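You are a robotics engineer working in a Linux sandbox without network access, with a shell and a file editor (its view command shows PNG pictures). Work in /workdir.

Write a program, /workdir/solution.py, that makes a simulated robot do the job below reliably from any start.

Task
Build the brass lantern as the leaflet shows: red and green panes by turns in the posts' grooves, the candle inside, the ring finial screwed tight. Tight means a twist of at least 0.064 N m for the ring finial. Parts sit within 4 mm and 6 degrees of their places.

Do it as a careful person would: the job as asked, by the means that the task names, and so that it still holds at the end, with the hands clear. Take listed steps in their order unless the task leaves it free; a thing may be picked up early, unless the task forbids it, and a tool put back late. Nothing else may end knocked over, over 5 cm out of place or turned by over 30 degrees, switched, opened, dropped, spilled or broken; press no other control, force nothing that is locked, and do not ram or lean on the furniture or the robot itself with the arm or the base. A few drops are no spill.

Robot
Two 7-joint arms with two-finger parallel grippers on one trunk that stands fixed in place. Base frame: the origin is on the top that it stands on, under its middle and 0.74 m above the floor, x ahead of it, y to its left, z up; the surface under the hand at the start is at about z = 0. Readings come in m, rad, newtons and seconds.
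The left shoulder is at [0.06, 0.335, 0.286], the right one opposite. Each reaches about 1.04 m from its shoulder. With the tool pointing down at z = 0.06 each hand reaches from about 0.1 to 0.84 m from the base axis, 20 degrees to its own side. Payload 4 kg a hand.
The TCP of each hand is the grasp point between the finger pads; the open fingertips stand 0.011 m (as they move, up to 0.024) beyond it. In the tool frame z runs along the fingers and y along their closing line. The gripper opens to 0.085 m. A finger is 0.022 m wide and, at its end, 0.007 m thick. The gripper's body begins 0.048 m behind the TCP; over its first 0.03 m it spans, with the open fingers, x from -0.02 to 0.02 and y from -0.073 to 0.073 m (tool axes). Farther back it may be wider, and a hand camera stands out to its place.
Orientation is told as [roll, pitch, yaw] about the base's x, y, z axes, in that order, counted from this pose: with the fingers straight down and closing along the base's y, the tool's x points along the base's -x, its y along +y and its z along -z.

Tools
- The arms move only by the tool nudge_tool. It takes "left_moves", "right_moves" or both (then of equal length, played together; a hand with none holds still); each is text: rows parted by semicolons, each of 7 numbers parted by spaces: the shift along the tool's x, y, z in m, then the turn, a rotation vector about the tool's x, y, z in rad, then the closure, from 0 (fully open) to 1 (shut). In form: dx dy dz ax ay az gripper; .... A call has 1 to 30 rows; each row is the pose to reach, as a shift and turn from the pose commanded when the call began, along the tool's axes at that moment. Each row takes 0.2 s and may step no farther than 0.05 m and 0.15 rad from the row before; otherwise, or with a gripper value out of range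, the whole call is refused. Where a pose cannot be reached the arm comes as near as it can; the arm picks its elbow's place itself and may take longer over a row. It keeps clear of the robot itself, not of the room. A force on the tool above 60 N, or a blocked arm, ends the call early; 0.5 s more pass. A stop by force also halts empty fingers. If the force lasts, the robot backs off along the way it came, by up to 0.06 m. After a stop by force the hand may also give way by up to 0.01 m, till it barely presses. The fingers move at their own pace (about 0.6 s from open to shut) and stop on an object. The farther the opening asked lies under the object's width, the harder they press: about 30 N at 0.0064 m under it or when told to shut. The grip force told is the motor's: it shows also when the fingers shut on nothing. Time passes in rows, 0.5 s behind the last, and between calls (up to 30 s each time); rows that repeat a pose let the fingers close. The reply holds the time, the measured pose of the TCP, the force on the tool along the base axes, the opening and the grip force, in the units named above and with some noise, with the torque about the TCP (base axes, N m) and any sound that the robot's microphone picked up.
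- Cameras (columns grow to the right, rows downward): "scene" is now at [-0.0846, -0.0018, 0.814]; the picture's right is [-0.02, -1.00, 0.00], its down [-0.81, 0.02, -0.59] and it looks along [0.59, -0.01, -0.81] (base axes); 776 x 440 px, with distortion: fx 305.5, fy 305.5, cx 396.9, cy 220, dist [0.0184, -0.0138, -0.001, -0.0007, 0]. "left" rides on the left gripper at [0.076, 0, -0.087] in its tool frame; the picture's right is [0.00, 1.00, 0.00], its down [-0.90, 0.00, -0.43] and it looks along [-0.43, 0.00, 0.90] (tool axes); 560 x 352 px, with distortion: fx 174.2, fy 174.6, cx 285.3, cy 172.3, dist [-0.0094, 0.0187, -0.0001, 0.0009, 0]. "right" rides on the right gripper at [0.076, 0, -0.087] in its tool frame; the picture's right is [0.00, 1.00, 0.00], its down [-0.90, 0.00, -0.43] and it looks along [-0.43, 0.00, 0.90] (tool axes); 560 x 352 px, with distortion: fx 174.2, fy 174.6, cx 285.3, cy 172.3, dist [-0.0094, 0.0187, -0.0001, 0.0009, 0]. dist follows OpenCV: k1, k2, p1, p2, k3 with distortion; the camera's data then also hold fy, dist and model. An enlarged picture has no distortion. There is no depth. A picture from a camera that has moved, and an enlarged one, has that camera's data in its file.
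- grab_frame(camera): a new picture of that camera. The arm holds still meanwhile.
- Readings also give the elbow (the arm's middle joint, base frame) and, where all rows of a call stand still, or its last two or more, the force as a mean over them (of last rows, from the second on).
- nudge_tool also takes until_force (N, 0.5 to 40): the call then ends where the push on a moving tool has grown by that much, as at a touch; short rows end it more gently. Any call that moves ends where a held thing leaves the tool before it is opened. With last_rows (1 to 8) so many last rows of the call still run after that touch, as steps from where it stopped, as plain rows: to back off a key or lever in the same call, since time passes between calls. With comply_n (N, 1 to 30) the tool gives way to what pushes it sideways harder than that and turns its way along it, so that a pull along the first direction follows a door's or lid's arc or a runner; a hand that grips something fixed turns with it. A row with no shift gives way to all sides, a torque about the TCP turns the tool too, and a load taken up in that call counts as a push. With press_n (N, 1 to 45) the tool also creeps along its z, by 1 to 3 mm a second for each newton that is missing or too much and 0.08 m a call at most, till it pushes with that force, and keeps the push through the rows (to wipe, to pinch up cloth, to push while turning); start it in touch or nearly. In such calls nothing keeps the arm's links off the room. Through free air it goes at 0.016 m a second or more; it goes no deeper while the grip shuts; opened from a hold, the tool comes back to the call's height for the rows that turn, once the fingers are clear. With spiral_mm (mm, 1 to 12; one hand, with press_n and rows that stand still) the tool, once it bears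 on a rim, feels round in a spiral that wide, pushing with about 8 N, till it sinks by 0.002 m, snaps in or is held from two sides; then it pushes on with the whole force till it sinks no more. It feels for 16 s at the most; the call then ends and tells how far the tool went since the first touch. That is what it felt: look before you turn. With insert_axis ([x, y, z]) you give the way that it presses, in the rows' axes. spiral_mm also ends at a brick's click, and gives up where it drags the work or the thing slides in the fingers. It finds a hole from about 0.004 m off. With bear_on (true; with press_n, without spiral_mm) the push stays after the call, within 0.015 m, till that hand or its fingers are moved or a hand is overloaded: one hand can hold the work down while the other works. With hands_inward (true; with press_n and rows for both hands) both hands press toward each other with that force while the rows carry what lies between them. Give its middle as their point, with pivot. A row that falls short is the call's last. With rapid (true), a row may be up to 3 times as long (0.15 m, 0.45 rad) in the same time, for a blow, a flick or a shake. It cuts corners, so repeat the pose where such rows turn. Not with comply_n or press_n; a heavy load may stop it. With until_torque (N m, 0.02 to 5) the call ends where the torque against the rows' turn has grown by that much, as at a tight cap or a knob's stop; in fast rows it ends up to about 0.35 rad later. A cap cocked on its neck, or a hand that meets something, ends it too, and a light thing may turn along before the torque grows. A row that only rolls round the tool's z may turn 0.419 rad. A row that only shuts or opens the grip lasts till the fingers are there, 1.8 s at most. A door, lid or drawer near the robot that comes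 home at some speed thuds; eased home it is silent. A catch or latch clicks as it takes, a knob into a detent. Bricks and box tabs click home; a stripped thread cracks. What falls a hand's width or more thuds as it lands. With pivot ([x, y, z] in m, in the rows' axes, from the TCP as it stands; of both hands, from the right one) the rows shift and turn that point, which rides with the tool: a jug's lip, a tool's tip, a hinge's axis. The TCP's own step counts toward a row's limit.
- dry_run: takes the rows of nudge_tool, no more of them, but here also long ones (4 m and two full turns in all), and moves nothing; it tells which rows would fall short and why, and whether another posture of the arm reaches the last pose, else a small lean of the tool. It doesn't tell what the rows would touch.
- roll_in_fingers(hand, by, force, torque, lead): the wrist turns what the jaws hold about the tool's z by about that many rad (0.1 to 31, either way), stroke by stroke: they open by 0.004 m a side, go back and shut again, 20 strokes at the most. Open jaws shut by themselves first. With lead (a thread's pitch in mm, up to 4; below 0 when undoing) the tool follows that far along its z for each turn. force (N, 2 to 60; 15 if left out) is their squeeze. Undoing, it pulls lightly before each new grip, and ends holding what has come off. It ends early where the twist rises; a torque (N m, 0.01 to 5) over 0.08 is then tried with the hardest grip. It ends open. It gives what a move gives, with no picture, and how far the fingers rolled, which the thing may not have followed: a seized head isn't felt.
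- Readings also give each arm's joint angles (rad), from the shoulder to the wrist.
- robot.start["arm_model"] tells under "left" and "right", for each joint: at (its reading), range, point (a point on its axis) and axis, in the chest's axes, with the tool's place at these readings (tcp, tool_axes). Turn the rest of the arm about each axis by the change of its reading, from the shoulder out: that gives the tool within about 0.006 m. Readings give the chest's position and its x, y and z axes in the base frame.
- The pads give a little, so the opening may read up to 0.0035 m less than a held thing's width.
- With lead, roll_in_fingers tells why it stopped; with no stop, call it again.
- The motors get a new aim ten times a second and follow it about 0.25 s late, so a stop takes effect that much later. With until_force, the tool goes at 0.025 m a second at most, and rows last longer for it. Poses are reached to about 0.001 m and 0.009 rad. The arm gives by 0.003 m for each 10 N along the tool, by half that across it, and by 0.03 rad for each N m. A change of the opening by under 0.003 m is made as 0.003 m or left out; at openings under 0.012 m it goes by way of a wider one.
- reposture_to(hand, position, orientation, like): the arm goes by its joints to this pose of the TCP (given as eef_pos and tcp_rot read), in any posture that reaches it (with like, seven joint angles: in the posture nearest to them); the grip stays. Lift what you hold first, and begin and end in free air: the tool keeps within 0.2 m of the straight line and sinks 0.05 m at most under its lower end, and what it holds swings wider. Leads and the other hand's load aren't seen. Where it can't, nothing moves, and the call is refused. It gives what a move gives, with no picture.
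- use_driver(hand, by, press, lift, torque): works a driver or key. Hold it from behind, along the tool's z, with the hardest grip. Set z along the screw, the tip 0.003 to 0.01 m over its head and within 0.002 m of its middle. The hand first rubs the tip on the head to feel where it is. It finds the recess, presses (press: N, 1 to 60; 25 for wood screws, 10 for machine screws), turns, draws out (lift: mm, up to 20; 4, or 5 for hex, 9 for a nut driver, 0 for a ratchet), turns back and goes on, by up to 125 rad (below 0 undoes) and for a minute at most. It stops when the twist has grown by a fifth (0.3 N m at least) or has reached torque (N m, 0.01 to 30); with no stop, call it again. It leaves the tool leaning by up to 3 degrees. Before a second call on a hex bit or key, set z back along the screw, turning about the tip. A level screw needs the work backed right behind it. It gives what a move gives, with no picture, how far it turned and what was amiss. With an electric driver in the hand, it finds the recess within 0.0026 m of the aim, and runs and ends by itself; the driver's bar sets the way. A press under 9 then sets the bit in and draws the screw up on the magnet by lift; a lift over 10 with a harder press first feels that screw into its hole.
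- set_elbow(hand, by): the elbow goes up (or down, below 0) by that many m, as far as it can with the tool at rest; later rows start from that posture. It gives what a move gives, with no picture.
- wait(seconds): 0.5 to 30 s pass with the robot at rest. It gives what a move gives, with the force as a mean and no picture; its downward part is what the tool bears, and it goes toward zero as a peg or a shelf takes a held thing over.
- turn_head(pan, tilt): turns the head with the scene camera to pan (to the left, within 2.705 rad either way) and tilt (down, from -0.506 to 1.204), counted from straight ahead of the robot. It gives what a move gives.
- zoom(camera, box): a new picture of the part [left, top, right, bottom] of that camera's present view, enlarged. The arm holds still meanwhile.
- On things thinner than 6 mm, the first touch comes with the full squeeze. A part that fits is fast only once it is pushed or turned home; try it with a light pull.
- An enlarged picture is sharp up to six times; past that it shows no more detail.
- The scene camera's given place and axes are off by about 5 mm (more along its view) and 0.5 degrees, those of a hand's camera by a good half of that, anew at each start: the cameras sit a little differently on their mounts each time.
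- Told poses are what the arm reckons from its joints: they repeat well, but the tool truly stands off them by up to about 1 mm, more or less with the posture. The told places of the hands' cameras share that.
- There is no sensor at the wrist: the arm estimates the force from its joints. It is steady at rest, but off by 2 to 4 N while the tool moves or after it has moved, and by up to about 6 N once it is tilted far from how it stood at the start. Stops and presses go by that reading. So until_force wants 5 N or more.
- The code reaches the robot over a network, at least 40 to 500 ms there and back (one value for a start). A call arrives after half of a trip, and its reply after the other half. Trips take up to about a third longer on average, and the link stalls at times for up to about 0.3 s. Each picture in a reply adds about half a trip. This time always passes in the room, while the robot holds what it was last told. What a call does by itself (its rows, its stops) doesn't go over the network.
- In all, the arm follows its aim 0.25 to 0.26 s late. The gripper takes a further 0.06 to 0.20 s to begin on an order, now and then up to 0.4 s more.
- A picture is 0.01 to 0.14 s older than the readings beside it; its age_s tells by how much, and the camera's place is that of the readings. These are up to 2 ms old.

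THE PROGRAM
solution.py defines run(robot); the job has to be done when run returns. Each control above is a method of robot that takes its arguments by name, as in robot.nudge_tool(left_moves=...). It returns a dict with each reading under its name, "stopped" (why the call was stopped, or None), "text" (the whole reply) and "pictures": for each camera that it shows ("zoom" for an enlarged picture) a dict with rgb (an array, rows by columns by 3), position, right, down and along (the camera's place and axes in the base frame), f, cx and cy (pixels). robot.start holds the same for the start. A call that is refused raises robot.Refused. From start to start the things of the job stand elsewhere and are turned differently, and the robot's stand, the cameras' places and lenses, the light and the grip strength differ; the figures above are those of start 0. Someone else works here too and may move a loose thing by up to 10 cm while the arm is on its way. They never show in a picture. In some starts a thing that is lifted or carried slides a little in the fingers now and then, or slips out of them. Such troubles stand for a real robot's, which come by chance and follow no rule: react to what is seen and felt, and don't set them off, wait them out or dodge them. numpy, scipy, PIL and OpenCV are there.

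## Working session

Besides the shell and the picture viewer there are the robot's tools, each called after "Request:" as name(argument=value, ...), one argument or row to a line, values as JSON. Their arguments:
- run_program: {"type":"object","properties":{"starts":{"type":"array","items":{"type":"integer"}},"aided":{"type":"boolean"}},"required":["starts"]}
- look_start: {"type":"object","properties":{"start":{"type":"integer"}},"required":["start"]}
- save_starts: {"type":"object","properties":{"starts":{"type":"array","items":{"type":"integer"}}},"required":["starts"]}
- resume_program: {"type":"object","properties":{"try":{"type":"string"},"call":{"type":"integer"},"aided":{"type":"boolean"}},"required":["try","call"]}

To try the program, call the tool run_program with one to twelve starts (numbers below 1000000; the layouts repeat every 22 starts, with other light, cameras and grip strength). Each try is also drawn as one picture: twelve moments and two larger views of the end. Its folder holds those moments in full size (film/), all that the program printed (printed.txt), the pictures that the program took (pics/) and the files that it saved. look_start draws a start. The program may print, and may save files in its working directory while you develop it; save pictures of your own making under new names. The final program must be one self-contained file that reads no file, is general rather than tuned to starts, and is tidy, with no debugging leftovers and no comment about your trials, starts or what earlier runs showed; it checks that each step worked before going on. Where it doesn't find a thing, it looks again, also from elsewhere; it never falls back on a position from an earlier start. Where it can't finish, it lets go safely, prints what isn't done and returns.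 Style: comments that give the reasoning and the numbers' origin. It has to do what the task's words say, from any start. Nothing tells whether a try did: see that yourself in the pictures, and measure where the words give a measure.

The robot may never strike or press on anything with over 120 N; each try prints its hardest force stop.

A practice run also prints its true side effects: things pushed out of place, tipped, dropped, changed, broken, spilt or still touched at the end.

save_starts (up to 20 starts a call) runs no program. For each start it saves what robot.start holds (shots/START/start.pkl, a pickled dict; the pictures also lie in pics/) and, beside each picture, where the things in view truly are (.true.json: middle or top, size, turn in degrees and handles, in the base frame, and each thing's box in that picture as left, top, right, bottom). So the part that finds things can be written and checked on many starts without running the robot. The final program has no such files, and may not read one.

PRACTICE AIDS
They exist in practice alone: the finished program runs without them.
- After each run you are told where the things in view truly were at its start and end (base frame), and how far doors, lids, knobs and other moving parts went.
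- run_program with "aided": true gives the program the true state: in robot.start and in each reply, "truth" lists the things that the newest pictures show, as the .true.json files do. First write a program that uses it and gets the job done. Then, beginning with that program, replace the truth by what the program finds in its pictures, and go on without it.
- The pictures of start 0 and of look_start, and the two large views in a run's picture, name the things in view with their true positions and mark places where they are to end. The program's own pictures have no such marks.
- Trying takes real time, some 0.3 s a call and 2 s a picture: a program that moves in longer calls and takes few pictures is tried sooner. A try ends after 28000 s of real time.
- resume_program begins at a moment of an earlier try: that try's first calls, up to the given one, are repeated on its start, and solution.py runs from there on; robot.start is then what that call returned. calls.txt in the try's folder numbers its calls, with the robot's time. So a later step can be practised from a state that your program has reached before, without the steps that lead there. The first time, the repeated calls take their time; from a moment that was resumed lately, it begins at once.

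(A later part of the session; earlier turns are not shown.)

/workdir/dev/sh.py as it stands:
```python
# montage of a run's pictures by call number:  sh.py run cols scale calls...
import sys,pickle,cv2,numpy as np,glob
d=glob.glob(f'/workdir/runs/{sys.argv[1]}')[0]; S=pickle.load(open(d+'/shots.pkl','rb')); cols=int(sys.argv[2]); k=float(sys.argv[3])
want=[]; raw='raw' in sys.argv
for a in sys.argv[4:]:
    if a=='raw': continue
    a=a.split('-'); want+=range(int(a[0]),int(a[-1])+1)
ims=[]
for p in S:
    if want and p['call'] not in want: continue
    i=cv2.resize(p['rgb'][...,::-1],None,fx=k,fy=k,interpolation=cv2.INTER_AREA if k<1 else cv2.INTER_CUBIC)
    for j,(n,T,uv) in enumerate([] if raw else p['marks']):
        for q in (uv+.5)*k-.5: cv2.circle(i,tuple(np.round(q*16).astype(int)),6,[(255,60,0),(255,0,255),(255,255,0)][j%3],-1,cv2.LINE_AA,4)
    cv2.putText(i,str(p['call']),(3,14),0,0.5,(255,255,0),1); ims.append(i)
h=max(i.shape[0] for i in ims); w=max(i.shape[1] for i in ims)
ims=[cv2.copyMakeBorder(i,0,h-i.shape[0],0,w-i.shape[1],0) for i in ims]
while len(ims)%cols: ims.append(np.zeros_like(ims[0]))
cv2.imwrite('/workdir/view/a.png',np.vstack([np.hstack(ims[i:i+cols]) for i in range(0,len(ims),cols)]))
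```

Request:
run_program(
  starts=[2,8,11,16],
  aided=true,
)

```text
start 2: the program ran to its end; ended at 861 s after 291 calls; force stops 0; side effects: none; picture: runs/029_start2/film.png
truly, at the start (base frame, m): lantern base middle [0.567, 0.034, 0.013], turned -18.0 degrees; grooved post middle [0.447, -0.271, 0.067], turned -2.0 degrees; grooved post middle [0.448, -0.218, 0.067], turned -2.0 degrees; grooved post middle [0.45, -0.165, 0.067], turned -2.0 degrees; grooved post middle [0.503, -0.273, 0.067], turned -2.0 degrees; grooved post middle [0.504, -0.22, 0.067], turned -2.0 degrees; grooved post middle [0.506, -0.167, 0.067], turned -2.0 degrees; red pane middle [0.618, 0.233, 0.058], turned 101.0 degrees; green pane middle [0.55, 0.219, 0.058], turned 101.0 degrees; red pane middle [0.584, 0.226, 0.058], turned 101.0 degrees; green pane middle [0.481, 0.205, 0.058], turned 101.0 degrees; red pane middle [0.447, 0.198, 0.058], turned 101.0 degrees; green pane middle [0.515, 0.212, 0.058], turned 101.0 degrees; candle cup middle [0.569, -0.401, 0.022], turned -163.0 degrees; lantern candle middle [0.616, -0.252, 0.039], turned -1.0 degrees; lantern crown middle [0.436, 0.34, 0.022], turned 130.0 degrees
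truly, at the end (base frame, m): lantern base middle [0.567, 0.034, 0.013], turned -18.0 degrees; grooved post middle [0.555, 0.092, 0.071], turned 103.0 degrees; grooved post middle [0.51, 0.052, 0.071], turned 162.0 degrees; grooved post middle [0.403, -0.226, 0.008], turned 0.0 degrees; grooved post middle [0.523, -0.007, 0.071], turned -138.0 degrees; grooved post middle [0.504, -0.22, 0.067], turned -2.0 degrees; grooved post middle [0.612, 0.074, 0.072], turned 42.0 degrees; red pane middle [0.633, 0.166, 0.03], turned -79.0 degrees; green pane middle [0.532, 0.074, 0.076], turned 41.0 degrees; red pane middle [0.515, 0.022, 0.076], turned 102.0 degrees; green pane middle [0.583, 0.085, 0.076], turned 162.0 degrees; red pane middle [0.586, 0.066, 0.062], turned 150.0 degrees; green pane middle [0.46, 0.207, 0.024], turned 99.0 degrees; candle cup middle [0.569, -0.401, 0.022], turned -163.0 degrees; lantern candle middle [0.615, -0.252, 0.039], turned -1.0 degrees; lantern crown middle [0.435, 0.34, 0.022], turned 130.0 degrees
Trouble: the post slipped out of the fingers.
Trouble: the post slipped out of the fingers.
Trouble: the red pane slipped out of the fingers.
Trouble: the red pane is not where it fell.
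Trouble: the green pane is not where it fell.
Trouble: the green pane slipped out of the fingers.
Trouble: the red pane slipped out of the fingers.

start 8: the program ran to its end; ended at 816 s after 347 calls; force stops 0; side effects: none; picture: runs/029_start8/film.png
truly, at the start (base frame, m): lantern base middle [0.572, 0.063, 0.013], turned 117.0 degrees; grooved post middle [0.451, -0.21, 0.067], turned 0.0 degrees; grooved post middle [0.45, -0.157, 0.067], turned 0.0 degrees; grooved post middle [0.45, -0.104, 0.067], turned 0.0 degrees; grooved post middle [0.507, -0.21, 0.067], turned 0.0 degrees; grooved post middle [0.506, -0.157, 0.067], turned 0.0 degrees; grooved post middle [0.506, -0.104, 0.067], turned 0.0 degrees; red pane middle [0.62, 0.244, 0.058], turned 89.0 degrees; green pane middle [0.55, 0.245, 0.058], turned 89.0 degrees; red pane middle [0.585, 0.244, 0.058], turned 89.0 degrees; green pane middle [0.48, 0.246, 0.058], turned 89.0 degrees; red pane middle [0.445, 0.246, 0.058], turned 89.0 degrees; green pane middle [0.515, 0.245, 0.058], turned 89.0 degrees; candle cup middle [0.687, -0.357, 0.014], turned 28.0 degrees; lantern candle middle [0.595, -0.23, 0.039], turned 90.0 degrees; lantern crown middle [0.585, 0.426, 0.022], turned 151.0 degrees
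truly, at the end (base frame, m): lantern base middle [0.572, 0.063, 0.013], turned 117.0 degrees; grooved post middle [0.543, 0.118, 0.072], turned 116.0 degrees; grooved post middle [0.537, 0.012, 0.072], turned -122.0 degrees; grooved post middle [0.391, -0.064, 0.008], turned -85.0 degrees; grooved post middle [0.509, 0.067, 0.072], turned 176.0 degrees; grooved post middle [0.511, -0.235, 0.026], turned 20.0 degrees; grooved post middle [0.606, 0.113, 0.071], turned 56.0 degrees; red pane middle [0.62, 0.244, 0.058], turned 89.0 degrees; green pane middle [0.55, 0.245, 0.058], turned 89.0 degrees; red pane middle [0.576, 0.116, 0.076], turned 176.0 degrees; green pane middle [0.534, 0.059, 0.064], turned 75.0 degrees; red pane middle [0.521, 0.039, 0.076], turned 118.0 degrees; green pane middle [0.525, 0.094, 0.076], turned 57.0 degrees; candle cup middle [0.687, -0.357, 0.014], turned 28.0 degrees; lantern candle middle [0.593, -0.229, 0.039], turned 90.0 degrees; lantern crown middle [0.585, 0.426, 0.022], turned 151.0 degrees
Trouble: the post slipped out of the fingers.
Trouble: the post slipped out of the fingers.
Trouble: the post slipped out of the fingers.
Trouble: the red pane slipped out of the fingers.
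Trouble: the red pane lies out of reach.
Trouble: the red pane lies out of reach.
Trouble: the red pane lies out of reach.

start 11: the program ran to its end; ended at 820 s after 335 calls; force stops 0; side effects: none; picture: runs/029_start11/film.png
truly, at the start (base frame, m): lantern base middle [0.478, 0.017, 0.013], turned 124.0 degrees; grooved post middle [0.401, -0.26, 0.067], turned 0.0 degrees; grooved post middle [0.401, -0.207, 0.067], turned 0.0 degrees; grooved post middle [0.4, -0.154, 0.067], turned 0.0 degrees; grooved post middle [0.457, -0.26, 0.067], turned 0.0 degrees; grooved post middle [0.457, -0.207, 0.067], turned 0.0 degrees; grooved post middle [0.456, -0.154, 0.067], turned 0.0 degrees; red pane middle [0.569, 0.209, 0.058], turned 88.0 degrees; green pane middle [0.499, 0.211, 0.058], turned 88.0 degrees; red pane middle [0.534, 0.21, 0.058], turned 88.0 degrees; green pane middle [0.429, 0.214, 0.058], turned 88.0 degrees; red pane middle [0.394, 0.215, 0.058], turned 88.0 degrees; green pane middle [0.464, 0.213, 0.058], turned 88.0 degrees; candle cup middle [0.427, -0.426, 0.014], turned -40.0 degrees; lantern candle middle [0.518, -0.265, 0.039], turned 148.0 degrees; lantern crown middle [0.529, 0.399, 0.022], turned -53.0 degrees
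truly, at the end (base frame, m): lantern base middle [0.478, 0.017, 0.013], turned 124.0 degrees; grooved post middle [0.504, 0.071, 0.071], turned 64.0 degrees; grooved post middle [0.538, 0.021, 0.071], turned 4.0 degrees; grooved post middle [0.418, 0.012, 0.071], turned -176.0 degrees; grooved post middle [0.517, -0.268, 0.016], turned 110.0 degrees; grooved post middle [0.444, 0.066, 0.071], turned 126.0 degrees; grooved post middle [0.427, -0.214, 0.018], turned -178.0 degrees; red pane middle [0.522, 0.046, 0.076], turned 124.0 degrees; green pane middle [0.498, 0.211, 0.058], turned 88.0 degrees; red pane middle [0.533, 0.21, 0.058], turned 88.0 degrees; green pane middle [0.428, 0.214, 0.058], turned 88.0 degrees; red pane middle [0.43, 0.04, 0.076], turned -116.0 degrees; green pane middle [0.475, 0.071, 0.076], turned 4.0 degrees; candle cup middle [0.427, -0.426, 0.014], turned -40.0 degrees; lantern candle middle [0.552, -0.326, 0.019], turned 82.0 degrees; lantern crown middle [0.528, 0.398, 0.022], turned -53.0 degrees
Trouble: the post slipped out of the fingers.
Trouble: the post slipped out of the fingers.
Trouble: the post slipped out of the fingers.
Trouble: the red pane slipped out of the fingers.
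Trouble: the green pane slipped out of the fingers.
Trouble: the red pane slipped out of the fingers.
Trouble: the fingers missed the red pane.

start 16: the program ran to its end; ended at 1371 s after 478 calls; force stops 0; side effects: none; picture: runs/029_start16/film.png
truly, at the start (base frame, m): lantern base middle [0.457, -0.03, 0.013], turned -87.0 degrees; grooved post middle [0.45, -0.31, 0.067], turned 0.0 degrees; grooved post middle [0.45, -0.257, 0.067], turned 0.0 degrees; grooved post middle [0.45, -0.204, 0.067], turned 0.0 degrees; grooved post middle [0.506, -0.31, 0.067], turned 0.0 degrees; grooved post middle [0.506, -0.257, 0.067], turned 0.0 degrees; grooved post middle [0.506, -0.204, 0.067], turned 0.0 degrees; red pane middle [0.608, 0.151, 0.058], turned 85.0 degrees; green pane middle [0.539, 0.158, 0.058], turned 85.0 degrees; red pane middle [0.573, 0.155, 0.058], turned 85.0 degrees; green pane middle [0.469, 0.164, 0.058], turned 85.0 degrees; red pane middle [0.434, 0.167, 0.058], turned 85.0 degrees; green pane middle [0.504, 0.161, 0.058], turned 85.0 degrees; candle cup middle [0.57, -0.478, 0.014], turned 168.0 degrees; lantern candle middle [0.632, -0.34, 0.039], turned -30.0 degrees; lantern crown middle [0.555, 0.319, 0.022], turned 76.0 degrees
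truly, at the end (base frame, m): lantern base middle [0.457, -0.03, 0.013], turned -87.0 degrees; grooved post middle [0.403, -0.003, 0.072], turned 153.0 degrees; grooved post middle [0.508, 0.002, 0.071], turned 34.0 degrees; grooved post middle [0.407, -0.063, 0.071], turned -147.0 degrees; grooved post middle [0.405, 0.049, 0.008], turned 109.0 degrees; grooved post middle [0.454, 0.029, 0.071], turned 93.0 degrees; grooved post middle [0.57, -0.204, 0.023], turned -102.0 degrees; red pane middle [0.591, 0.231, 0.024], turned -17.0 degrees; green pane middle [0.531, 0.158, 0.058], turned 83.0 degrees; red pane middle [0.482, 0.017, 0.076], turned 153.0 degrees; green pane middle [0.414, 0.232, 0.017], turned 30.0 degrees; red pane middle [0.404, -0.034, 0.076], turned -85.0 degrees; green pane middle [0.427, 0.014, 0.076], turned 33.0 degrees; candle cup middle [0.57, -0.478, 0.014], turned 168.0 degrees; lantern candle middle [0.633, -0.34, 0.039], turned -29.0 degrees; lantern crown middle [0.552, 0.319, 0.022], turned 74.0 degrees
Trouble: the post slipped out of the fingers.
Trouble: the post slipped out of the fingers.
Trouble: the post slipped out of the fingers.
Trouble: the post slipped out of the fingers.
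Trouble: the post slipped out of the fingers.
Trouble: the red pane slipped out of the fingers.
Trouble: the fingers missed the green pane.
Trouble: the fingers met something on their way to the green pane.
Trouble: the fingers met something on their way to the green pane.
Trouble: the fingers met something on their way to the green pane.
Trouble: the fingers met something on their way to the green pane.
Trouble: the fingers met something on their way to the green pane.
Trouble: the fingers met something on their way to the green pane.
Trouble: the fingers met something on their way to the green pane.
Trouble: the red pane slipped out of the fingers.
Trouble: the green pane slipped out of the fingers.
Trouble: the green pane slipped out of the fingers.
```

```bash
cd /workdir; cat > dev/lg.sh <<'E'
#!/bin/bash
# lg.sh RUN [from-call to-call]
awk -v a=${2:-0} -v b=${3:-99999} '{c=substr($1,2)+0; if (c>=a && c<=b) print}' /workdir/runs/$1/log.txt | grep "${P:-TROUBLE\|miss\|not fed\|put first\|\] top\|bears\|fallen\|\] way\|pushed\|DROP\|RESCUED\|Trace\|Error\|end real\|DONE}" | cut -c1-${W:-170}
E
chmod +x dev/lg.sh; dev/lg.sh 029_start2
```

```text
[53 144] DROP post 0.078 [-0.     0.005] from [ 449.9 -165.8    9. ] y-1.4 t0.3
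[56 149] TROUBLE the post slipped out of the fingers
[71 218] RESCUED post attempt 1
[78 231] DONE [0, 0, 1, 0, 0, 0, 0, 0, 0, 0, 0, 0, 0, 0, 0, 0, 0]
[91 261] DONE [0, 0, 1, 0, 1, 0, 0, 0, 0, 0, 0, 0, 0, 0, 0, 0, 0]
[103 288] DONE [0, 0, 1, 0, 1, 0, 1, 0, 0, 0, 0, 0, 0, 0, 0, 0, 0]
[108 298] DROP post 0.068 [-0.003 -0.004] from [ 505.5 -272.7    8.6] y-1.8 t0.8
[111 303] TROUBLE the post slipped out of the fingers
[125 358] RESCUED post attempt 1
[133 376] DONE [0, 0, 1, 0, 1, 0, 1, 1, 0, 0, 0, 0, 0, 0, 0, 0, 0]
[139 392] DROP red pane 0.06 [ 0.002 -0.   ] from [445.3 198.2   8. ] y100.6 t0.6
[142 397] TROUBLE the red pane slipped out of the fingers
[160 462] fallen red pane 0.78 mid [467.3 203.4  68.6] [0.39 0.09 0.92] [-0.23  0.97  0.  ]
[160 462] way 1.64 0.05 [467.5 203.4  91.1] y13.5 t171.3 held [-9.8  0.  70.6] y-90.0 t165.0 end [589.4 108.  170.7] y-107.7 t165.0 False
[161 462] way 1.73 0.05 [467.5 203.4  91.1] y-166.5 t171.3 held [ 9.8  0.  70.6] y90.0 t165.0 end [584.   91.2 170.7] y-107.7 t165.0 False
[162 462] way 1.78 0.05 [463.5 202.4  89.8] y13.4 t173.7 held [-23.5   0.   64.9] y-90.0 t150.0 end [590.4 111.1 167.9] y-107.7 t150.0 False
[163 462] way 1.89 0.05 [463.5 202.4  89.8] y-166.6 t173.7 held [23.5  0.  64.9] y90.0 t150.0 end [583.1  88.1 167.9] y-107.7 t150.0 False
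[164 462] way 1.89 0.05 [467.1 203.2  98.1] y13.4 t173.7 held [-28.    0.   72.7] y-90.0 t150.0 end [590.4 111.1 176.9] y-107.7 t150.0 False
[165 462] way 1.9 0.05 [471.  204.2  99.3] y13.5 t171.3 held [-12.1   0.   79.3] y-90.0 t165.0 end [589.4 108.  179.7] y-107.7 t165.0 False
[166 462] way 1.99 0.05 [471.  204.2  99.3] y-166.5 t171.3 held [12.1  0.  79.3] y90.0 t165.0 end [584.   91.2 179.7] y-107.7 t165.0 False
[167 462] way 1.99 0.05 [467.1 203.2  98.1] y-166.6 t173.7 held [28.   0.  72.7] y90.0 t150.0 end [583.   88.1 176.9] y-107.7 t150.0 False
[168 462] way 2.19 0.05 [460.  201.6  87.6] y13.4 t158.7 held [-35.3   0.   55.8] y-90.0 t135.0 end [591.1 113.4 164.4] y-107.8 t135.0 False
[169 462] way 2.37 0.05 [463.6 202.4  95.8] y13.4 t158.7 held [-41.7   0.   62.2] y-90.0 t135.0 end [591.1 113.4 173.4] y-107.8 t135.0 False
[170 462] way 2.49 0.05 [463.6 202.4  95.8] y-166.6 t158.7 held [41.7  0.  62.2] y90.0 t135.0 end [582.3  85.8 173.4] y-107.7 t135.0 False
[171 462] way 2.85 0.05 [460.  201.6  87.6] y-166.6 t158.7 held [35.3  0.  55.8] y90.0 t135.0 end [582.3  85.8 164.4] y-107.7 t135.0 False
[172 462] way 3.39 0.05 [464.6 202.7  89.4] y13.4 t158.7 held [-40.3  -0.   55.8] y-90.0 t135.0 end [590.1 110.  167.9] y-107.8 t135.0 False
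[173 462] way 3.43 0.05 [468.4 203.6  90.4] y13.4 t173.7 held [-28.5  -0.   64.9] y-90.0 t150.0 end [589.1 107.  170.4] y-107.7 t150.0 False
[174 462] way 3.51 0.05 [479.4 206.2 106.8] y13.5 t171.3 held [-19.4  -0.   87.9] y-90.0 t165.0 end [587.9 103.4 190. ] y-107.7 t165.0 False
[175 462] way 3.53 0.05 [483.2 207.1 105.6] y13.5 t156.3 held [-0.  -0.  90.5] y-90.0 t180.0 end [586.7  99.6 190.5] y72.3 t179.9 False
[179 482] RESCUED red pane attempt 1
[184 498] miss 0 [ -2.4  -0.2 100.4] 0.6
[192 523] pushed home [-0.  -0.1 23.5]
[195 526] DONE [0, 0, 1, 0, 1, 0, 1, 1, 1, 0, 0, 0, 0, 0, 0, 0, 0]
[201 539] fallen red pane 0.43 mid [598.2 230.5  60.7] [-0.31 -0.11  0.94] [ 0.2  -0.98 -0.05]
[201 539] TROUBLE the red pane is not where it fell
[214 595] fallen green pane 0.38 mid [530.2 211.1  59.6] [-0.21 -0.03  0.98] [ 0.2  -0.98  0.01]
[214 595] TROUBLE the green pane is not where it fell
[226 652] DROP green pane 0.074 [ 0.001 -0.   ] from [513.9 212.7   7.7] y101.5 t3.1
[229 656] TROUBLE the green pane slipped out of the fingers
[246 722] RESCUED green pane attempt 3
[255 748] DONE [0, 0, 1, 0, 1, 0, 1, 1, 1, 1, 0, 0, 0, 0, 0, 0, 0]
[260 759] DROP red pane 0.081 [0.001 0.003] from [618.4 229.    8.5] y-78.6 t1.0
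[263 764] TROUBLE the red pane slipped out of the fingers
[280 828] RESCUED red pane attempt 1
[289 854] DONE [0, 0, 1, 0, 1, 0, 1, 1, 1, 1, 1, 0, 0, 0, 0, 0, 0]
[291 861] end real 3806 cpu 458
```

View /workdir/runs/029_start2/film.png

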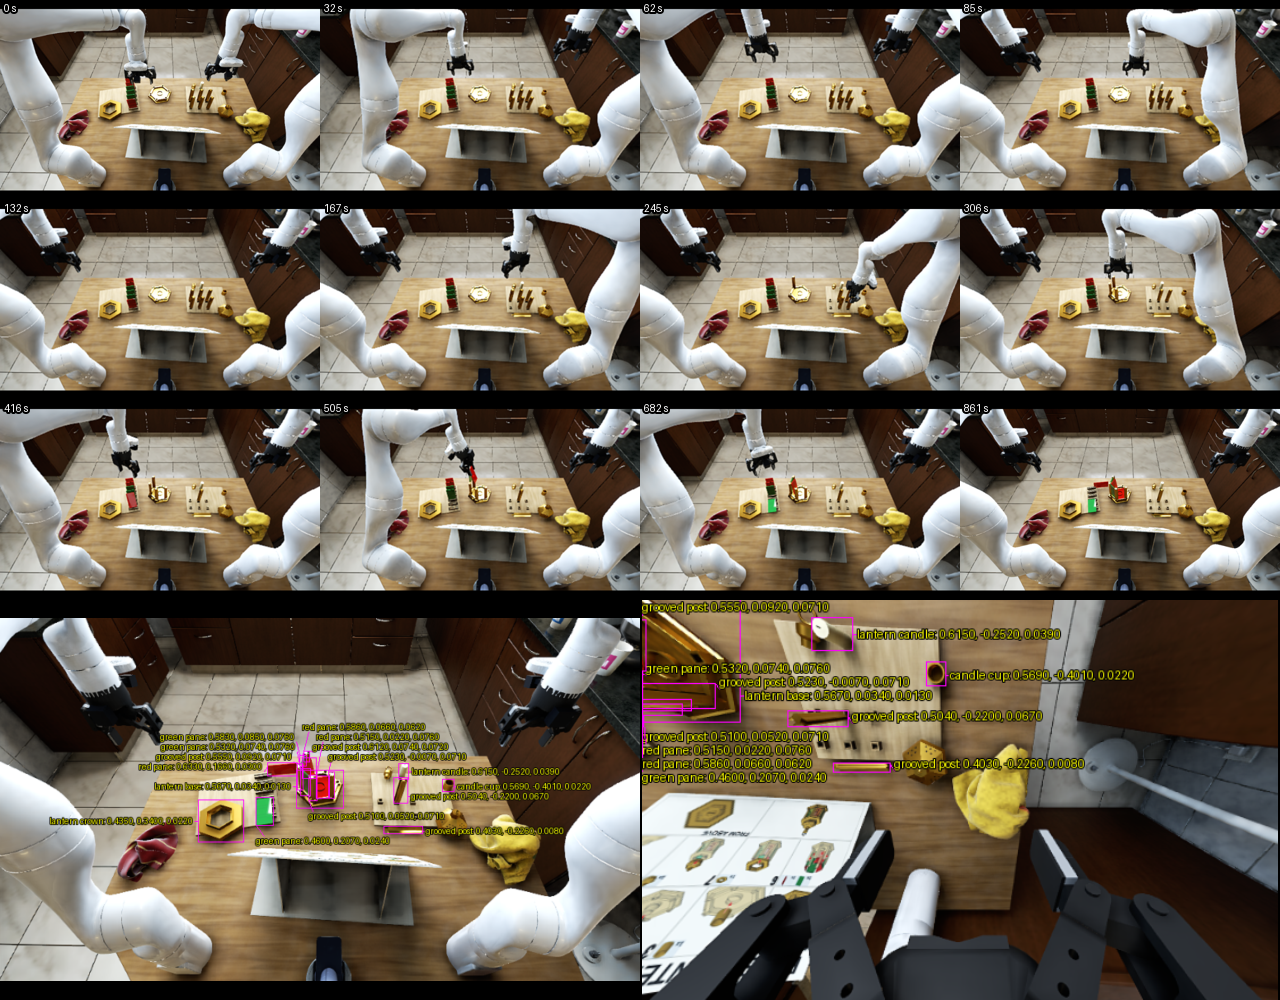

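```bash
cd /workdir; P='truth\|sorted\|gripped\|held\|touched' W=220 dev/lg.sh 029_start2 140 215 | grep -v '\] way'; python3 dev/sh.py 029_start2 4 0.55 raw 140-215
```

```text
[154 421] truth [('grooved', [0.403, -0.226, 0.008], 0.0, 90)] [('green p', [0.485, 0.206, 0.058], 101.0, 6), ('red pan', [0.469, 0.203, 0.069], 103.0, 23)]
[154 421] sorted red pane 0.83 mid [467.2 203.1  67.8] [0.39 0.08 0.92]
[154 421] sorted red pane 0.73 mid [617.5 233.6  55.9] [-0.01 -0.01  1.  ]
[154 421] sorted red pane 0.51 mid [595.7 230.6  57.9] [-0.25 -0.12  0.96]
[154 421] sorted green pane 0.45 mid [320.3 168.6  50.4] [-0.29 -0.02  0.96]
[160 462] truth [('grooved', [0.403, -0.226, 0.008], 0.0, 90)] [('green p', [0.485, 0.206, 0.058], 101.0, 6), ('red pan', [0.469, 0.203, 0.069], 103.0, 23)]
[179 482] gripped 0.0499 [483.5 207.  106.1] y13.5 t156.3
[181 485] held 0.36 [-0.4 -0.  -0.3] [-0.1  0.   0.2]
[181 485] held 0.44 [ 8.1  0.2 -4.4] [ 0.5 18.5  5.3]
[182 491] touched -9.1 0.64 [34.4  0.  91.7]
[201 539] truth [('grooved', [0.403, -0.226, 0.008], 0.0, 90)] [('red pan', [0.586, 0.066, 0.062], 151.0, 10)]
[208 553] truth [('grooved', [0.403, -0.226, 0.008], 0.0, 90)] [('red pan', [0.586, 0.066, 0.062], 151.0, 10)]
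[208 553] sorted red pane 0.69 mid [616.5 233.4  57. ] [-0. -0.  1.]
[208 553] sorted green pane 0.65 mid [546.6 219.1  56.3] [ 0.03 -0.01  1.  ]
[208 553] sorted red pane 0.61 mid [581.7 226.4  57.1] [0.01 0.01 1.  ]
[208 553] sorted green pane 0.59 mid [528.4 213.7  58.6] [-0.19 -0.01  0.98]
[208 553] sorted green pane 0.23 mid [526.6 222.6  60.4] [-0.2   0.06  0.98]
[214 595] truth [('grooved', [0.403, -0.226, 0.008], 0.0, 90)] [('red pan', [0.586, 0.066, 0.062], 151.0, 10)]
```

View /workdir/view/a.png

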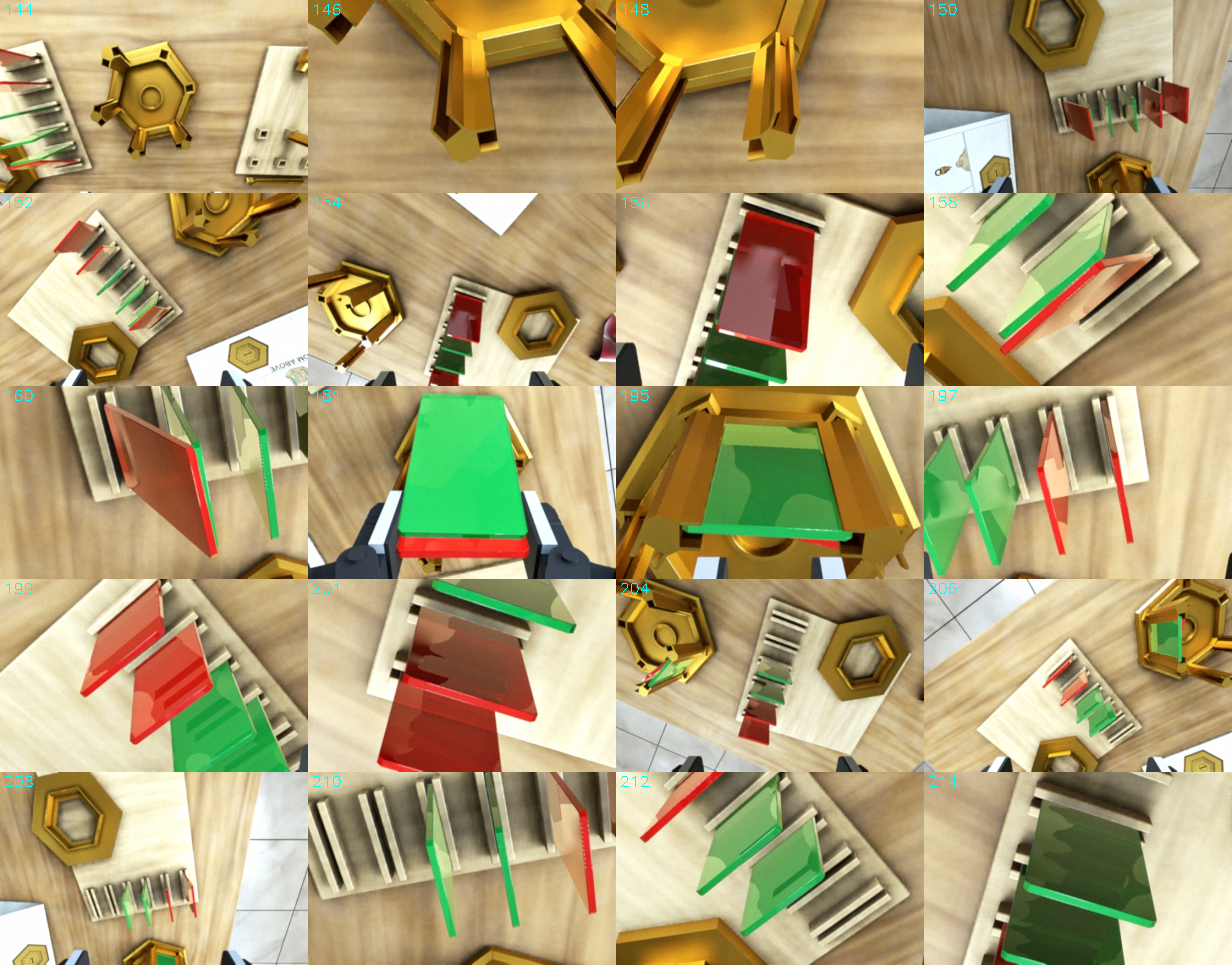

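```bash
cd /workdir; P='   T' W=420 dev/lg.sh 029_start2 160 163; for s in 8 11 16; do echo == $s; P='TROUBLE\|miss\|not fed\|put first\|fallen\|pushed\|DROP\|RESCUED\|Trace\|Error\|end real\|DONE' W=120 dev/lg.sh 029_start$s | sed 's/DONE .*/DONE/'; done
```

```text
[161 462]    T ['left hand would fall short: row 8, 9, 10 (row 8: joint 6, 7 at its end (1 is at the shoulder); short by 0.015 m and 0.942 rad; another posture of the arm reaches the last pose)']
[162 462]    T ['left hand would fall short: row 3, 4, 9, 10, 11 (row 3: joint 6, 7 at its end (1 is at the shoulder); short by 0.002 m and 0.524 rad; another posture of the arm reaches the last pose)']
[163 462]    T ['left hand would fall short: row 6, 7, 8 (row 6: joint 6, 7 at its end (1 is at the shoulder); short by 0.015 m and 0.942 rad; another posture of the arm reaches the last pose)']
== 8
[53 121] DROP post 0.08 [ 0.002 -0.004] from [ 450.  -103.2    8.9] y0.3 t0.5
[56 125] TROUBLE the post slipped out of the fingers
[71 189] RESCUED post attempt 1
[78 200] DONE
[88 222] put first post [-0.5  0.4  8.9]
[93 244] DONE
[98 253] DROP post 0.067 [ 0.006 -0.002] from [ 452.4 -155.3    8.7] y0.3 t0.5
[101 257] TROUBLE the post slipped out of the fingers
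[115 315] RESCUED post attempt 1
[122 329] DONE
[127 337] DROP post 0.065 [-0.001  0.004] from [ 507.8 -156.3    7.8] y0.4 t0.9
[130 340] TROUBLE the post slipped out of the fingers
[144 391] fallen post 0.64 mid [ 380.5 -159.3   12.2] [-0.88  0.47 -0.09] [ 0.35  0.52 -0.77]
[159 431] RESCUED post attempt 1
[166 444] DONE
[171 454] DROP red pane 0.094 [-0.     0.005] from [444.  244.8   8.7] y89.0 t0.3
[174 457] TROUBLE the red pane slipped out of the fingers
[188 511] fallen red pane 0.88 mid [463.7 250.7  64.5] [ 0.43 -0.01  0.9 ] [0.01 1.   0.  ]
[208 511] TROUBLE the red pane lies out of reach
[221 565] fallen red pane 0.88 mid [463.8 250.5  64.6] [ 0.43 -0.01  0.9 ] [0.01 1.   0.  ]
[241 565] TROUBLE the red pane lies out of reach
[254 618] fallen red pane 0.88 mid [463.6 250.7  64.7] [ 0.43 -0.01  0.9 ] [0.01 1.   0.  ]
[274 618] TROUBLE the red pane lies out of reach
[286 670] RESCUED red pane attempt 4
[295 694] DONE
[301 706] fallen green pane 0.59 mid [510.6 244.8  58.6] [ 0.06 -0.    1.  ] [0.01 1.   0.  ]
[316 747] pushed home [ 0.3 -0.6 23.2]
[319 749] DONE
[325 762] fallen red pane 0.88 mid [463.2 250.6  64.7] [ 0.43 -0.01  0.9 ] [0.01 1.   0.  ]
[334 786] miss 0 [  0.3  -0.5 100.2] 0.4
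[342 808] pushed home [ 0.3  0.1 23.3]
[345 810] DONE
[347 816] end real 3871 cpu 449
== 11
[59 124] DONE
[64 140] DROP post 0.093 [-0.003  0.006] from [ 457.2 -261.4    9. ] y0.9 t0.4
[67 144] TROUBLE the post slipped out of the fingers
[80 196] RESCUED post attempt 1
[87 206] DONE
[92 217] DROP post 0.072 [ 0.005 -0.005] from [ 401.4 -154.2    8.9] y0.5 t0.3
[95 221] TROUBLE the post slipped out of the fingers
[109 280] RESCUED post attempt 1
[116 292] DONE
[121 302] DROP post 0.086 [0.003 0.002] from [ 456.8 -154.9    8.4] y0.6 t0.3
[124 305] TROUBLE the post slipped out of the fingers
[138 352] fallen post 0.68 mid [ 334.5 -174.1   14.2] [-1.   -0.05 -0.09] [-0.09  0.    1.  ]
[153 394] RESCUED post attempt 1
[160 404] DONE
[165 411] DROP red pane 0.089 [-0.007 -0.001] from [393.7 216.3   8.9] y88.1 t0.3
[168 414] TROUBLE the red pane slipped out of the fingers
[185 470] RESCUED red pane attempt 1
[194 493] DONE
[199 500] DROP green pane 0.086 [ 0.    -0.002] from [463.3 212.3   8.2] y87.7 t0.3
[202 504] TROUBLE the green pane slipped out of the fingers
[218 555] RESCUED green pane attempt 1
[227 579] DONE
[233 590] fallen red pane 0.76 mid [345.6 137.2   6.2] [0.14 0.99 0.09] [-0.99  0.14  0.01]
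[264 629] DROP red pane 0.069 [0.001 0.   ] from [470.3 -84.  220.6] y-179.2 t0.9
[267 632] TROUBLE the red pane slipped out of the fingers
[281 685] fallen red pane 0.77 mid [316.1 -34.    2.1] [ 0.07  1.   -0.01] [-1.    0.07 -0.01]
[293 706] TROUBLE the fingers missed the red pane
[306 756] fallen red pane 0.78 mid [316.1 -33.8   2.2] [ 0.07  1.   -0.  ] [-1.    0.07 -0.01]
[324 791] RESCUED red pane attempt 2
[333 815] DONE
[335 820] end real 3714 cpu 344
== 16
[52 112] DROP post 0.087 [-0.006  0.001] from [ 451.4 -309.3    8.8] y-0.6 t0.7
[55 115] TROUBLE the post slipped out of the fingers
[68 167] RESCUED post attempt 1
[75 177] DONE
[80 184] DROP post 0.088 [0.002 0.001] from [ 453.1 -203.3    8.9] y-0.0 t0.5
[83 188] TROUBLE the post slipped out of the fingers
[96 241] RESCUED post attempt 1
[97 245] TROUBLE the post slipped out of the fingers
[118 303] RESCUED post attempt 2
[125 314] DONE
[130 323] DROP post 0.082 [-0.006 -0.001] from [ 507.3 -202.     7.7] y0.4 t0.2
[133 326] TROUBLE the post slipped out of the fingers
[149 375] fallen post 0.58 mid [ 374.4 -336.2   11.2] [-0.96 -0.28 -0.06] [ 0.06 -0.01 -1.  ]
[165 418] RESCUED post attempt 1
[172 428] DONE
[179 445] fallen post 0.38 mid [ 393.2 -196.9   15.5] [-0.99  0.03 -0.15] [-0.05  0.88  0.46]
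[194 485] DROP post 0.081 [-0.002  0.003] from [468.   73.9 218.4] y-64.1 t1.7
[197 488] TROUBLE the post slipped out of the fingers
[213 544] fallen post 0.6 mid [448.6 155.7  19.7] [ 0.14  0.99 -0.01] [-0.99  0.14 -0.  ]
[233 588] RESCUED post attempt 1
[237 596] put first post [ 0.1  1.  10.6]
[242 606] DONE
[248 619] DROP red pane 0.077 [ 0.003 -0.   ] from [429.8 166.7   8.6] y84.2 t0.2
[251 622] TROUBLE the red pane slipped out of the fingers
[265 676] fallen green pane 0.51 mid [515.8 154.7  58.4] [-0.32  0.08  0.95] [-0.11 -0.99  0.05]
[277 695] TROUBLE the fingers missed the green pane
[289 745] RESCUED red pane attempt 2
[298 769] DONE
[302 775] TROUBLE the fingers met something on their way to the green pane
[313 820] TROUBLE the fingers met something on their way to the green pane
[324 866] TROUBLE the fingers met something on their way to the green pane
[335 912] TROUBLE the fingers met something on their way to the green pane
[346 958] TROUBLE the fingers met something on their way to the green pane
[357 1004] TROUBLE the fingers met something on their way to the green pane
[368 1049] TROUBLE the fingers met something on their way to the green pane
[380 1096] DROP red pane 0.093 [ 0.003 -0.001] from [603.3 149.    7.3] y-95.6 t0.4
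[383 1100] TROUBLE the red pane slipped out of the fingers
[397 1155] fallen red pane 0.8 mid [381.5 162.7  14.4] [0.97 0.03 0.23] [-0.03  1.   -0.03]
[421 1193] RESCUED red pane attempt 8
[430 1216] DONE
[436 1229] DROP green pane 0.089 [0.001 0.001] from [464.1 165.    7.2] y83.8 t0.4
[439 1233] TROUBLE the green pane slipped out of the fingers
[452 1285] RESCUED green pane attempt 1
[453 1286] TROUBLE the green pane slipped out of the fingers
[467 1343] RESCUED green pane attempt 2
[476 1366] DONE
[478 1371] end real 6777 cpu 1472
```

```bash
cd /workdir; P='   \. \|   T' W=200 dev/lg.sh 029_start2 149 181 | sed 's/F \[.*\] w/w/' | cut -c1-190; P='\] way\|   T\|   \. ' W=190 dev/lg.sh 029_start8 183 193 | sed 's/F \[.*\] w/w/'
```

```text
[149 411]    . nudge l [0.4708 0.2165 0.2802] w 0.0852 q7 -1.798  
[151 416]    . nudge l [0.4882 0.1869 0.2798] w 0.0852 q7 0.124  
[153 421]    . nudge l [0.4542 0.1874 0.2798] w 0.0852 q7 2.025  
[155 453]    . nudge l [0.4504 0.1927 0.2   ] w 0.0852 q7 1.962  
[157 457]    . nudge l [0.4859 0.1924 0.1997] w 0.0852 q7 0.138  
[159 462]    . nudge l [0.4686 0.2223 0.2003] w 0.0852 q7 -1.688  
[161 462]    T ['left hand would fall short: row 8, 9, 10 (row 8: joint 6, 7 at its end (1 is at the shoulder); short by 0.015 m and 0.942 rad; another posture of the arm reaches the last po
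[162 462]    T ['left hand would fall short: row 3, 4, 9, 10, 11 (row 3: joint 6, 7 at its end (1 is at the shoulder); short by 0.002 m and 0.524 rad; another posture of the arm reaches the 
[163 462]    T ['left hand would fall short: row 6, 7, 8 (row 6: joint 6, 7 at its end (1 is at the shoulder); short by 0.015 m and 0.942 rad; another posture of the arm reaches the last pos
[164 462]    T ['left hand would fall short: row 3, 4, 7, 8, 9 (row 3: joint 6, 7 at its end (1 is at the shoulder); short by 0.003 m and 0.489 rad; another posture of the arm reaches the la
[165 462]    T ['left hand would fall short: row 6, 7, 8 (row 6: joint 6, 7 at its end (1 is at the shoulder); short by 0.015 m and 0.942 rad; another posture of the arm reaches the last pos
[166 462]    T ['left hand would fall short: row 8, 9, 10 (row 8: joint 6, 7 at its end (1 is at the shoulder); short by 0.015 m and 0.942 rad; another posture of the arm reaches the last po
[167 462]    T ['left hand would fall short: row 3, 4, 9, 10, 11 (row 3: joint 6, 7 at its end (1 is at the shoulder); short by 0.002 m and 0.541 rad; another posture of the arm reaches the 
[168 462]    T ['left hand would fall short: row 3, 4, 7, 8, 9 (row 3: joint 6, 7 at its end (1 is at the shoulder); short by 0.001 m and 0.489 rad; another posture of the arm reaches the la
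[169 462]    T ['left hand would fall short: row 8, 9, 10 (row 8: joint 6, 7 at its end (1 is at the shoulder); short by 0.016 m and 0.942 rad; another posture of the arm reaches the last po
[170 462]    T ['left hand would fall short: row 8, 9, 10 (row 8: joint 6, 7 at its end (1 is at the shoulder); short by 0.016 m and 0.942 rad; another posture of the arm reaches the last po
[171 462]    T ['left hand would fall short: row 3, 4, 9, 10, 11 (row 3: joint 6, 7 at its end (1 is at the shoulder); short by 0.002 m and 0.506 rad; another posture of the arm reaches the 
[172 462]    T ['left hand would fall short: row 3, 4, 9, 10, 11 (row 3: joint 6, 7 at its end (1 is at the shoulder); short by 0.002 m and 0.506 rad; another posture of the arm reaches the 
[173 462]    T ['left hand would fall short: row 8, 9, 10 (row 8: joint 6, 7 at its end (1 is at the shoulder); short by 0.015 m and 0.942 rad; another posture of the arm reaches the last po
[174 462]    T ['left hand would fall short: row 6, 7, 8 (row 6: joint 6, 7 at its end (1 is at the shoulder); short by 0.015 m and 0.96 rad; another posture of the arm reaches the last pose
[175 462]    T ['left hand would fall short: row 8, 9, 10 (row 8: joint 6, 7 at its end (1 is at the shoulder); short by 0.014 m and 0.96 rad; another posture of the arm reaches the last pos
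[176 462]    T ['every row is in reach']
[177 476]    . nudge l [0.4996 0.21   0.142 ] w 0.0583 q7 -0.36  
[178 480]    . nudge l [0.4847 0.2065 0.1058] w 0.0583 q7 -0.347  
[179 482]    . nudge l [0.4847 0.2063 0.1061] w 0.0499 q7 -0.351  
[180 485]    . nudge l [0.5874 0.0986 0.2359] w 0.0499 q7 -1.571  
[183 504]    . nudge l [0.4473 0.2412 0.1991] w 0.0853 q7 2.089  
[185 508]    . nudge l [0.4821 0.2418 0.2002] w 0.0853 q7 0.253  
[187 511]    . nudge l [0.465  0.272  0.2002] w 0.0853 q7 -1.581  
[188 511] way 1.42 0.05 [460.4 250.7  85.9] y-0.5 t175.2 held [-23.5   0.   64.9] y-90.0 t150.0 end [575.3 143.5 167.9] y-93.5 t150.0 False
[189 511]    T ['left hand would fall short: row 6, 7, 8 (row 6: joint 6, 7 at its end (1 is at the shoulder); short by 0.017 m and 1.047 rad; another posture of the arm reaches the last pos
[189 511] way 1.58 0.05 [464.5 250.6  87. ] y-0.5 t169.8 held [-9.8  0.  70.6] y-90.0 t165.0 end [575.1 140.3 170.7] y-93.5 t165.0 False
[190 511]    T ['left hand would fall short: row 8, 9, 10 (row 8: joint 6, 7 at its end (1 is at the shoulder); short by 0.017 m and 1.065 rad; another posture of the arm reaches the last po
[190 511] way 1.58 0.05 [468.3 250.6  95.1] y-0.5 t169.8 held [-12.1   0.   79.3] y-90.0 t165.0 end [575.1 140.3 179.7] y-93.5 t165.0 False
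[191 511]    T ['left hand would fall short: row 8, 9, 10 (row 8: joint 6, 7 at its end (1 is at the shoulder); short by 0.016 m and 1.065 rad; another posture of the arm reaches the last po
[191 511] way 1.63 0.05 [464.2 250.6  94. ] y-0.5 t175.2 held [-28.    0.   72.7] y-90.0 t150.0 end [575.3 143.5 176.9] y-93.5 t150.0 False
[192 511]    T ['left hand would fall short: row 6, 7, 8 (row 6: joint 6, 7 at its end (1 is at the shoulder); short by 0.017 m and 1.047 rad; another posture of the arm reaches the last pos
[192 511] way 1.64 0.05 [465.4 250.6  86.3] y-0.5 t175.2 held [-28.5  -0.   64.9] y-90.0 t150.0 end [575.  139.2 170.4] y-93.5 t150.0 False
[193 511]    T ['left hand would fall short: row 6, 7, 8 (row 6: joint 6, 7 at its end (1 is at the shoulder); short by 0.017 m and 1.065 rad; another posture of the arm reaches the last pos
[193 511] way 1.81 0.05 [468.1 250.6 102.1] y-0.5 t175.2 held [-32.5   0.   80.5] y-90.0 t150.0 end [575.3 143.5 185.9] y-93.5 t150.0 False
```

```bash
cd /workdir; P='truth\|sorted\|gripped\|held\|touched\|\] way' W=200 dev/lg.sh 029_start8 276 345; python3 dev/sh.py 029_start8 4 0.55 raw 276-345
```

```text
[281 632] truth [('grooved', [0.391, -0.064, 0.008], -85.0, 90), ('grooved', [0.511, -0.235, 0.026], 20.0, 101)] [('green p', [0.485, 0.246, 0.058], 89.0, 6), ('red pan', [0.466, 0.251, 0.064], 89.0, 
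[281 632] sorted red pane 0.79 mid [463.7 250.7  63.7] [ 0.42 -0.01  0.91]
[281 632] sorted red pane 0.72 mid [616.8 243.9  56.9] [0.04 0.   1.  ]
[281 632] sorted red pane 0.63 mid [583.5 244.1  57.2] [-0.   -0.02  1.  ]
[281 632] sorted green pane 0.59 mid [504.4 247.4  59.7] [ 0.18 -0.05  0.98]
[281 632] sorted green pane 0.38 mid [355.5 178.3  53.3] [0.1  0.06 0.99]
[286 670] gripped 0.0032 [583.3 243.8 113.3] y-90.8 t179.7
[289 679] touched -4.6 0.75 [ -0.3   0.  109.9]
[301 706] truth [('grooved', [0.391, -0.064, 0.008], -85.0, 90), ('grooved', [0.511, -0.235, 0.026], 20.0, 101)] [('green p', [0.485, 0.246, 0.058], 89.0, 6), ('red pan', [0.466, 0.251, 0.064], 89.0, 
[301 706] way 3.32 0.05 [512.9 244.7  99.1] y-0.6 t176.7 held [-0.  -0.  90.5] y-90.0 t180.0 end [512.5 100.3 190.4] y-33.5 t180.0 False
[305 718] gripped 0.05 [513.2 244.7  99. ] y-0.5 t176.6
[307 720] held 0.63 [ 0.8 -0.6 -0.6] [-0.1  0.1  0.1]
[307 720] held 0.79 [ 2.  -0.6 -0.8] [-0.6  2.7 -0.2]
[308 726] touched -1.1 0.78 [ 5.5  0.  89.9]
[325 762] truth [('grooved', [0.391, -0.064, 0.008], -85.0, 90), ('grooved', [0.511, -0.235, 0.026], 20.0, 101)] [('green p', [0.484, 0.246, 0.058], 89.0, 6), ('red pan', [0.465, 0.251, 0.064], 89.0, 
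[325 762] way 4.91 0.05 [481.5 250.2 101.7] y179.3 t169.8 held [24.4  0.  87.9] y90.0 t165.0 end [508.9  31.8 191.2] y-153.5 t165.0 False
[329 771] gripped 0.0504 [481.8 250.2 101.6] y179.3 t169.6
[331 774] held 0.81 [-0.2 -0.3 -0.3] [ 0.3 -0.3 -0.2]
[331 774] held 0.84 [ 0.  -0.3 -0.6] [ 0.5 -0.6 -0.1]
[332 780] touched -0.1 0.83 [23.8 -0.9 87.7]
```

View /workdir/view/a.png

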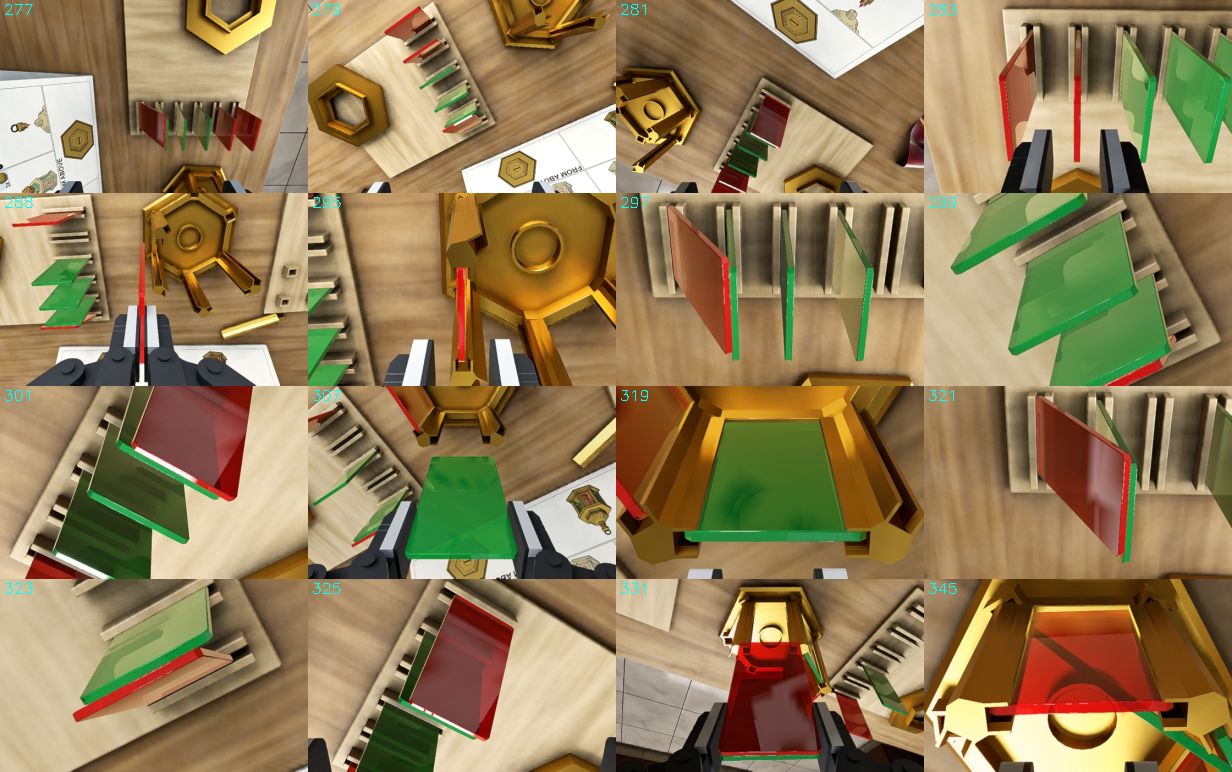

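```bash
cd /workdir; P='truth\|sorted\|gripped\|held\|touched\|believe\|leaning' W=330 dev/lg.sh 029_start16 252 314 | sed "s/('grooved[^)]*)//g"; P='\] way' W=130 dev/lg.sh 029_start16 252 314 | tail -2; python3 dev/sh.py 029_start16 4 0.55 raw 252-314
```

```text
[259 637] truth [, ] [('green p', [0.47, 0.164, 0.058], 84.0, 6), ('red pan', [0.382, 0.164, 0.014], 92.0, 104)]
[259 637] sorted red pane 0.94 mid [381.3 162.5  12.6] [-0.98 -0.03 -0.21]
[259 637] sorted red pane 0.69 mid [606.6 148.9  57.8] [-0.06  0.01  1.  ]
[259 637] sorted green pane 0.65 mid [475.7 161.7  57.1] [-0.04  0.02  1.  ]
[259 637] sorted red pane 0.7 mid [570.4 152.3  57.8] [-0.03  0.01  1.  ]
[259 637] sorted green pane 0.57 mid [512.5 155.3  59.6] [-0.27  0.08  0.96]
[259 637] sorted green pane 0.38 mid [334.4 108.8  53.2] [0.15 0.1  0.98]
[265 676] truth [, ] [('green p', [0.47, 0.164, 0.058], 84.0, 6), ('red pan', [0.382, 0.164, 0.014], 92.0, 104)]
[265 676] way 1.66 0.05 [514.7 156.3  89.3] y-6.2 t175.3 held [12.1  0.  79.3] y90.0 t165.0 end [422.9  19.3 179.7] y-56.9 t165.0 False
[269 686] gripped 0.0 [515.1 156.1  90.6] y-6.5 t175.1
[272 690] gripped 0.0 [515.2 156.4  91.4] y-6.5 t175.1
[275 693] gripped 0.0 [515.2 156.2  93.6] y-6.4 t175.0
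[284 708] truth [, ] [('green p', [0.47, 0.164, 0.058], 84.0, 6), ('red pan', [0.382, 0.164, 0.014], 92.0, 104), ('green p', [0.496, 0.161, 0.058], 84.0, 6)]
[284 708] sorted red pane 0.94 mid [381.4 162.5  13.2] [0.98 0.03 0.21]
[284 708] sorted red pane 0.79 mid [604.6 149.   58.1] [-0.02  0.01  1.  ]
[284 708] sorted red pane 0.71 mid [569.4 152.6  58. ] [-0.01 -0.    1.  ]
[284 708] sorted green pane 0.69 mid [494.3 160.1  62.5] [-0.1   0.01  1.  ]
[284 708] sorted green pane 0.61 mid [481.8 162.4  57.6] [-0.16 -0.01  0.99]
[284 708] sorted green pane 0.61 mid [535.5 156.1  61.7] [-0.05 -0.01  1.  ]
[286 740] leaning 0.86 0.86 [-0.01  0.01  1.  ] [-0.01  0.01  1.  ]
[286 740] believe red pane 0.89 tint 0.96 [570.1 152.    8.1] y84.2 t0.8 [-0.01  0.01  1.  ]
[289 745] gripped 0.0032 [567.9 151.9 113.4] y-95.9 t178.9
[292 754] touched -0.1 0.69 [ -1.6   0.4 105. ]
[300 772] leaning 0.56 0.85 [-0.16 -0.    0.99] [-0.1   0.02  0.99]
[300 772] believe green pane 0.9 tint 0.64 [499.3 155.8   7.5] y-95.4 t5.8 [-0.1   0.02  0.99]
[309 786] truth [, ] [('green p', [0.47, 0.164, 0.058], 84.0, 6), ('red pan', [0.382, 0.164, 0.014], 92.0, 104), ('green p', [0.496, 0.161, 0.058], 84.0, 6)]
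[309 786] sorted red pane 0.94 mid [381.5 162.3  13.3] [-0.98 -0.03 -0.21]
[309 786] sorted red pane 0.79 mid [605.2 148.7  57.9] [-0.03  0.01  1.  ]
[309 786] sorted green pane 0.79 mid [494.5 159.9  58.1] [-0.09  0.01  1.  ]
[309 786] sorted green pane 0.61 mid [473.7 163.8  57.6] [ 0.   -0.03  1.  ]
[309 786] sorted green pane 0.42 mid [515.3 158.3  62. ] [ 0.37 -0.07  0.92]
[311 817] leaning 0.61 0.73 [ 0.   -0.02  1.  ] [ 0.11 -0.01  0.99]
[311 817] believe green pane 0.78 tint 0.71 [463.2 163.8   8.8] y84.3 t6.1 [ 0.11 -0.01  0.99]
[265 676] way 1.66 0.05 [514.7 156.3  89.3] y-6.2 t175.3 held [12.1  0.  79.3] y90.0 t165.0 end [422.9  19.3 179.7] y-56.9 t165.0 
```

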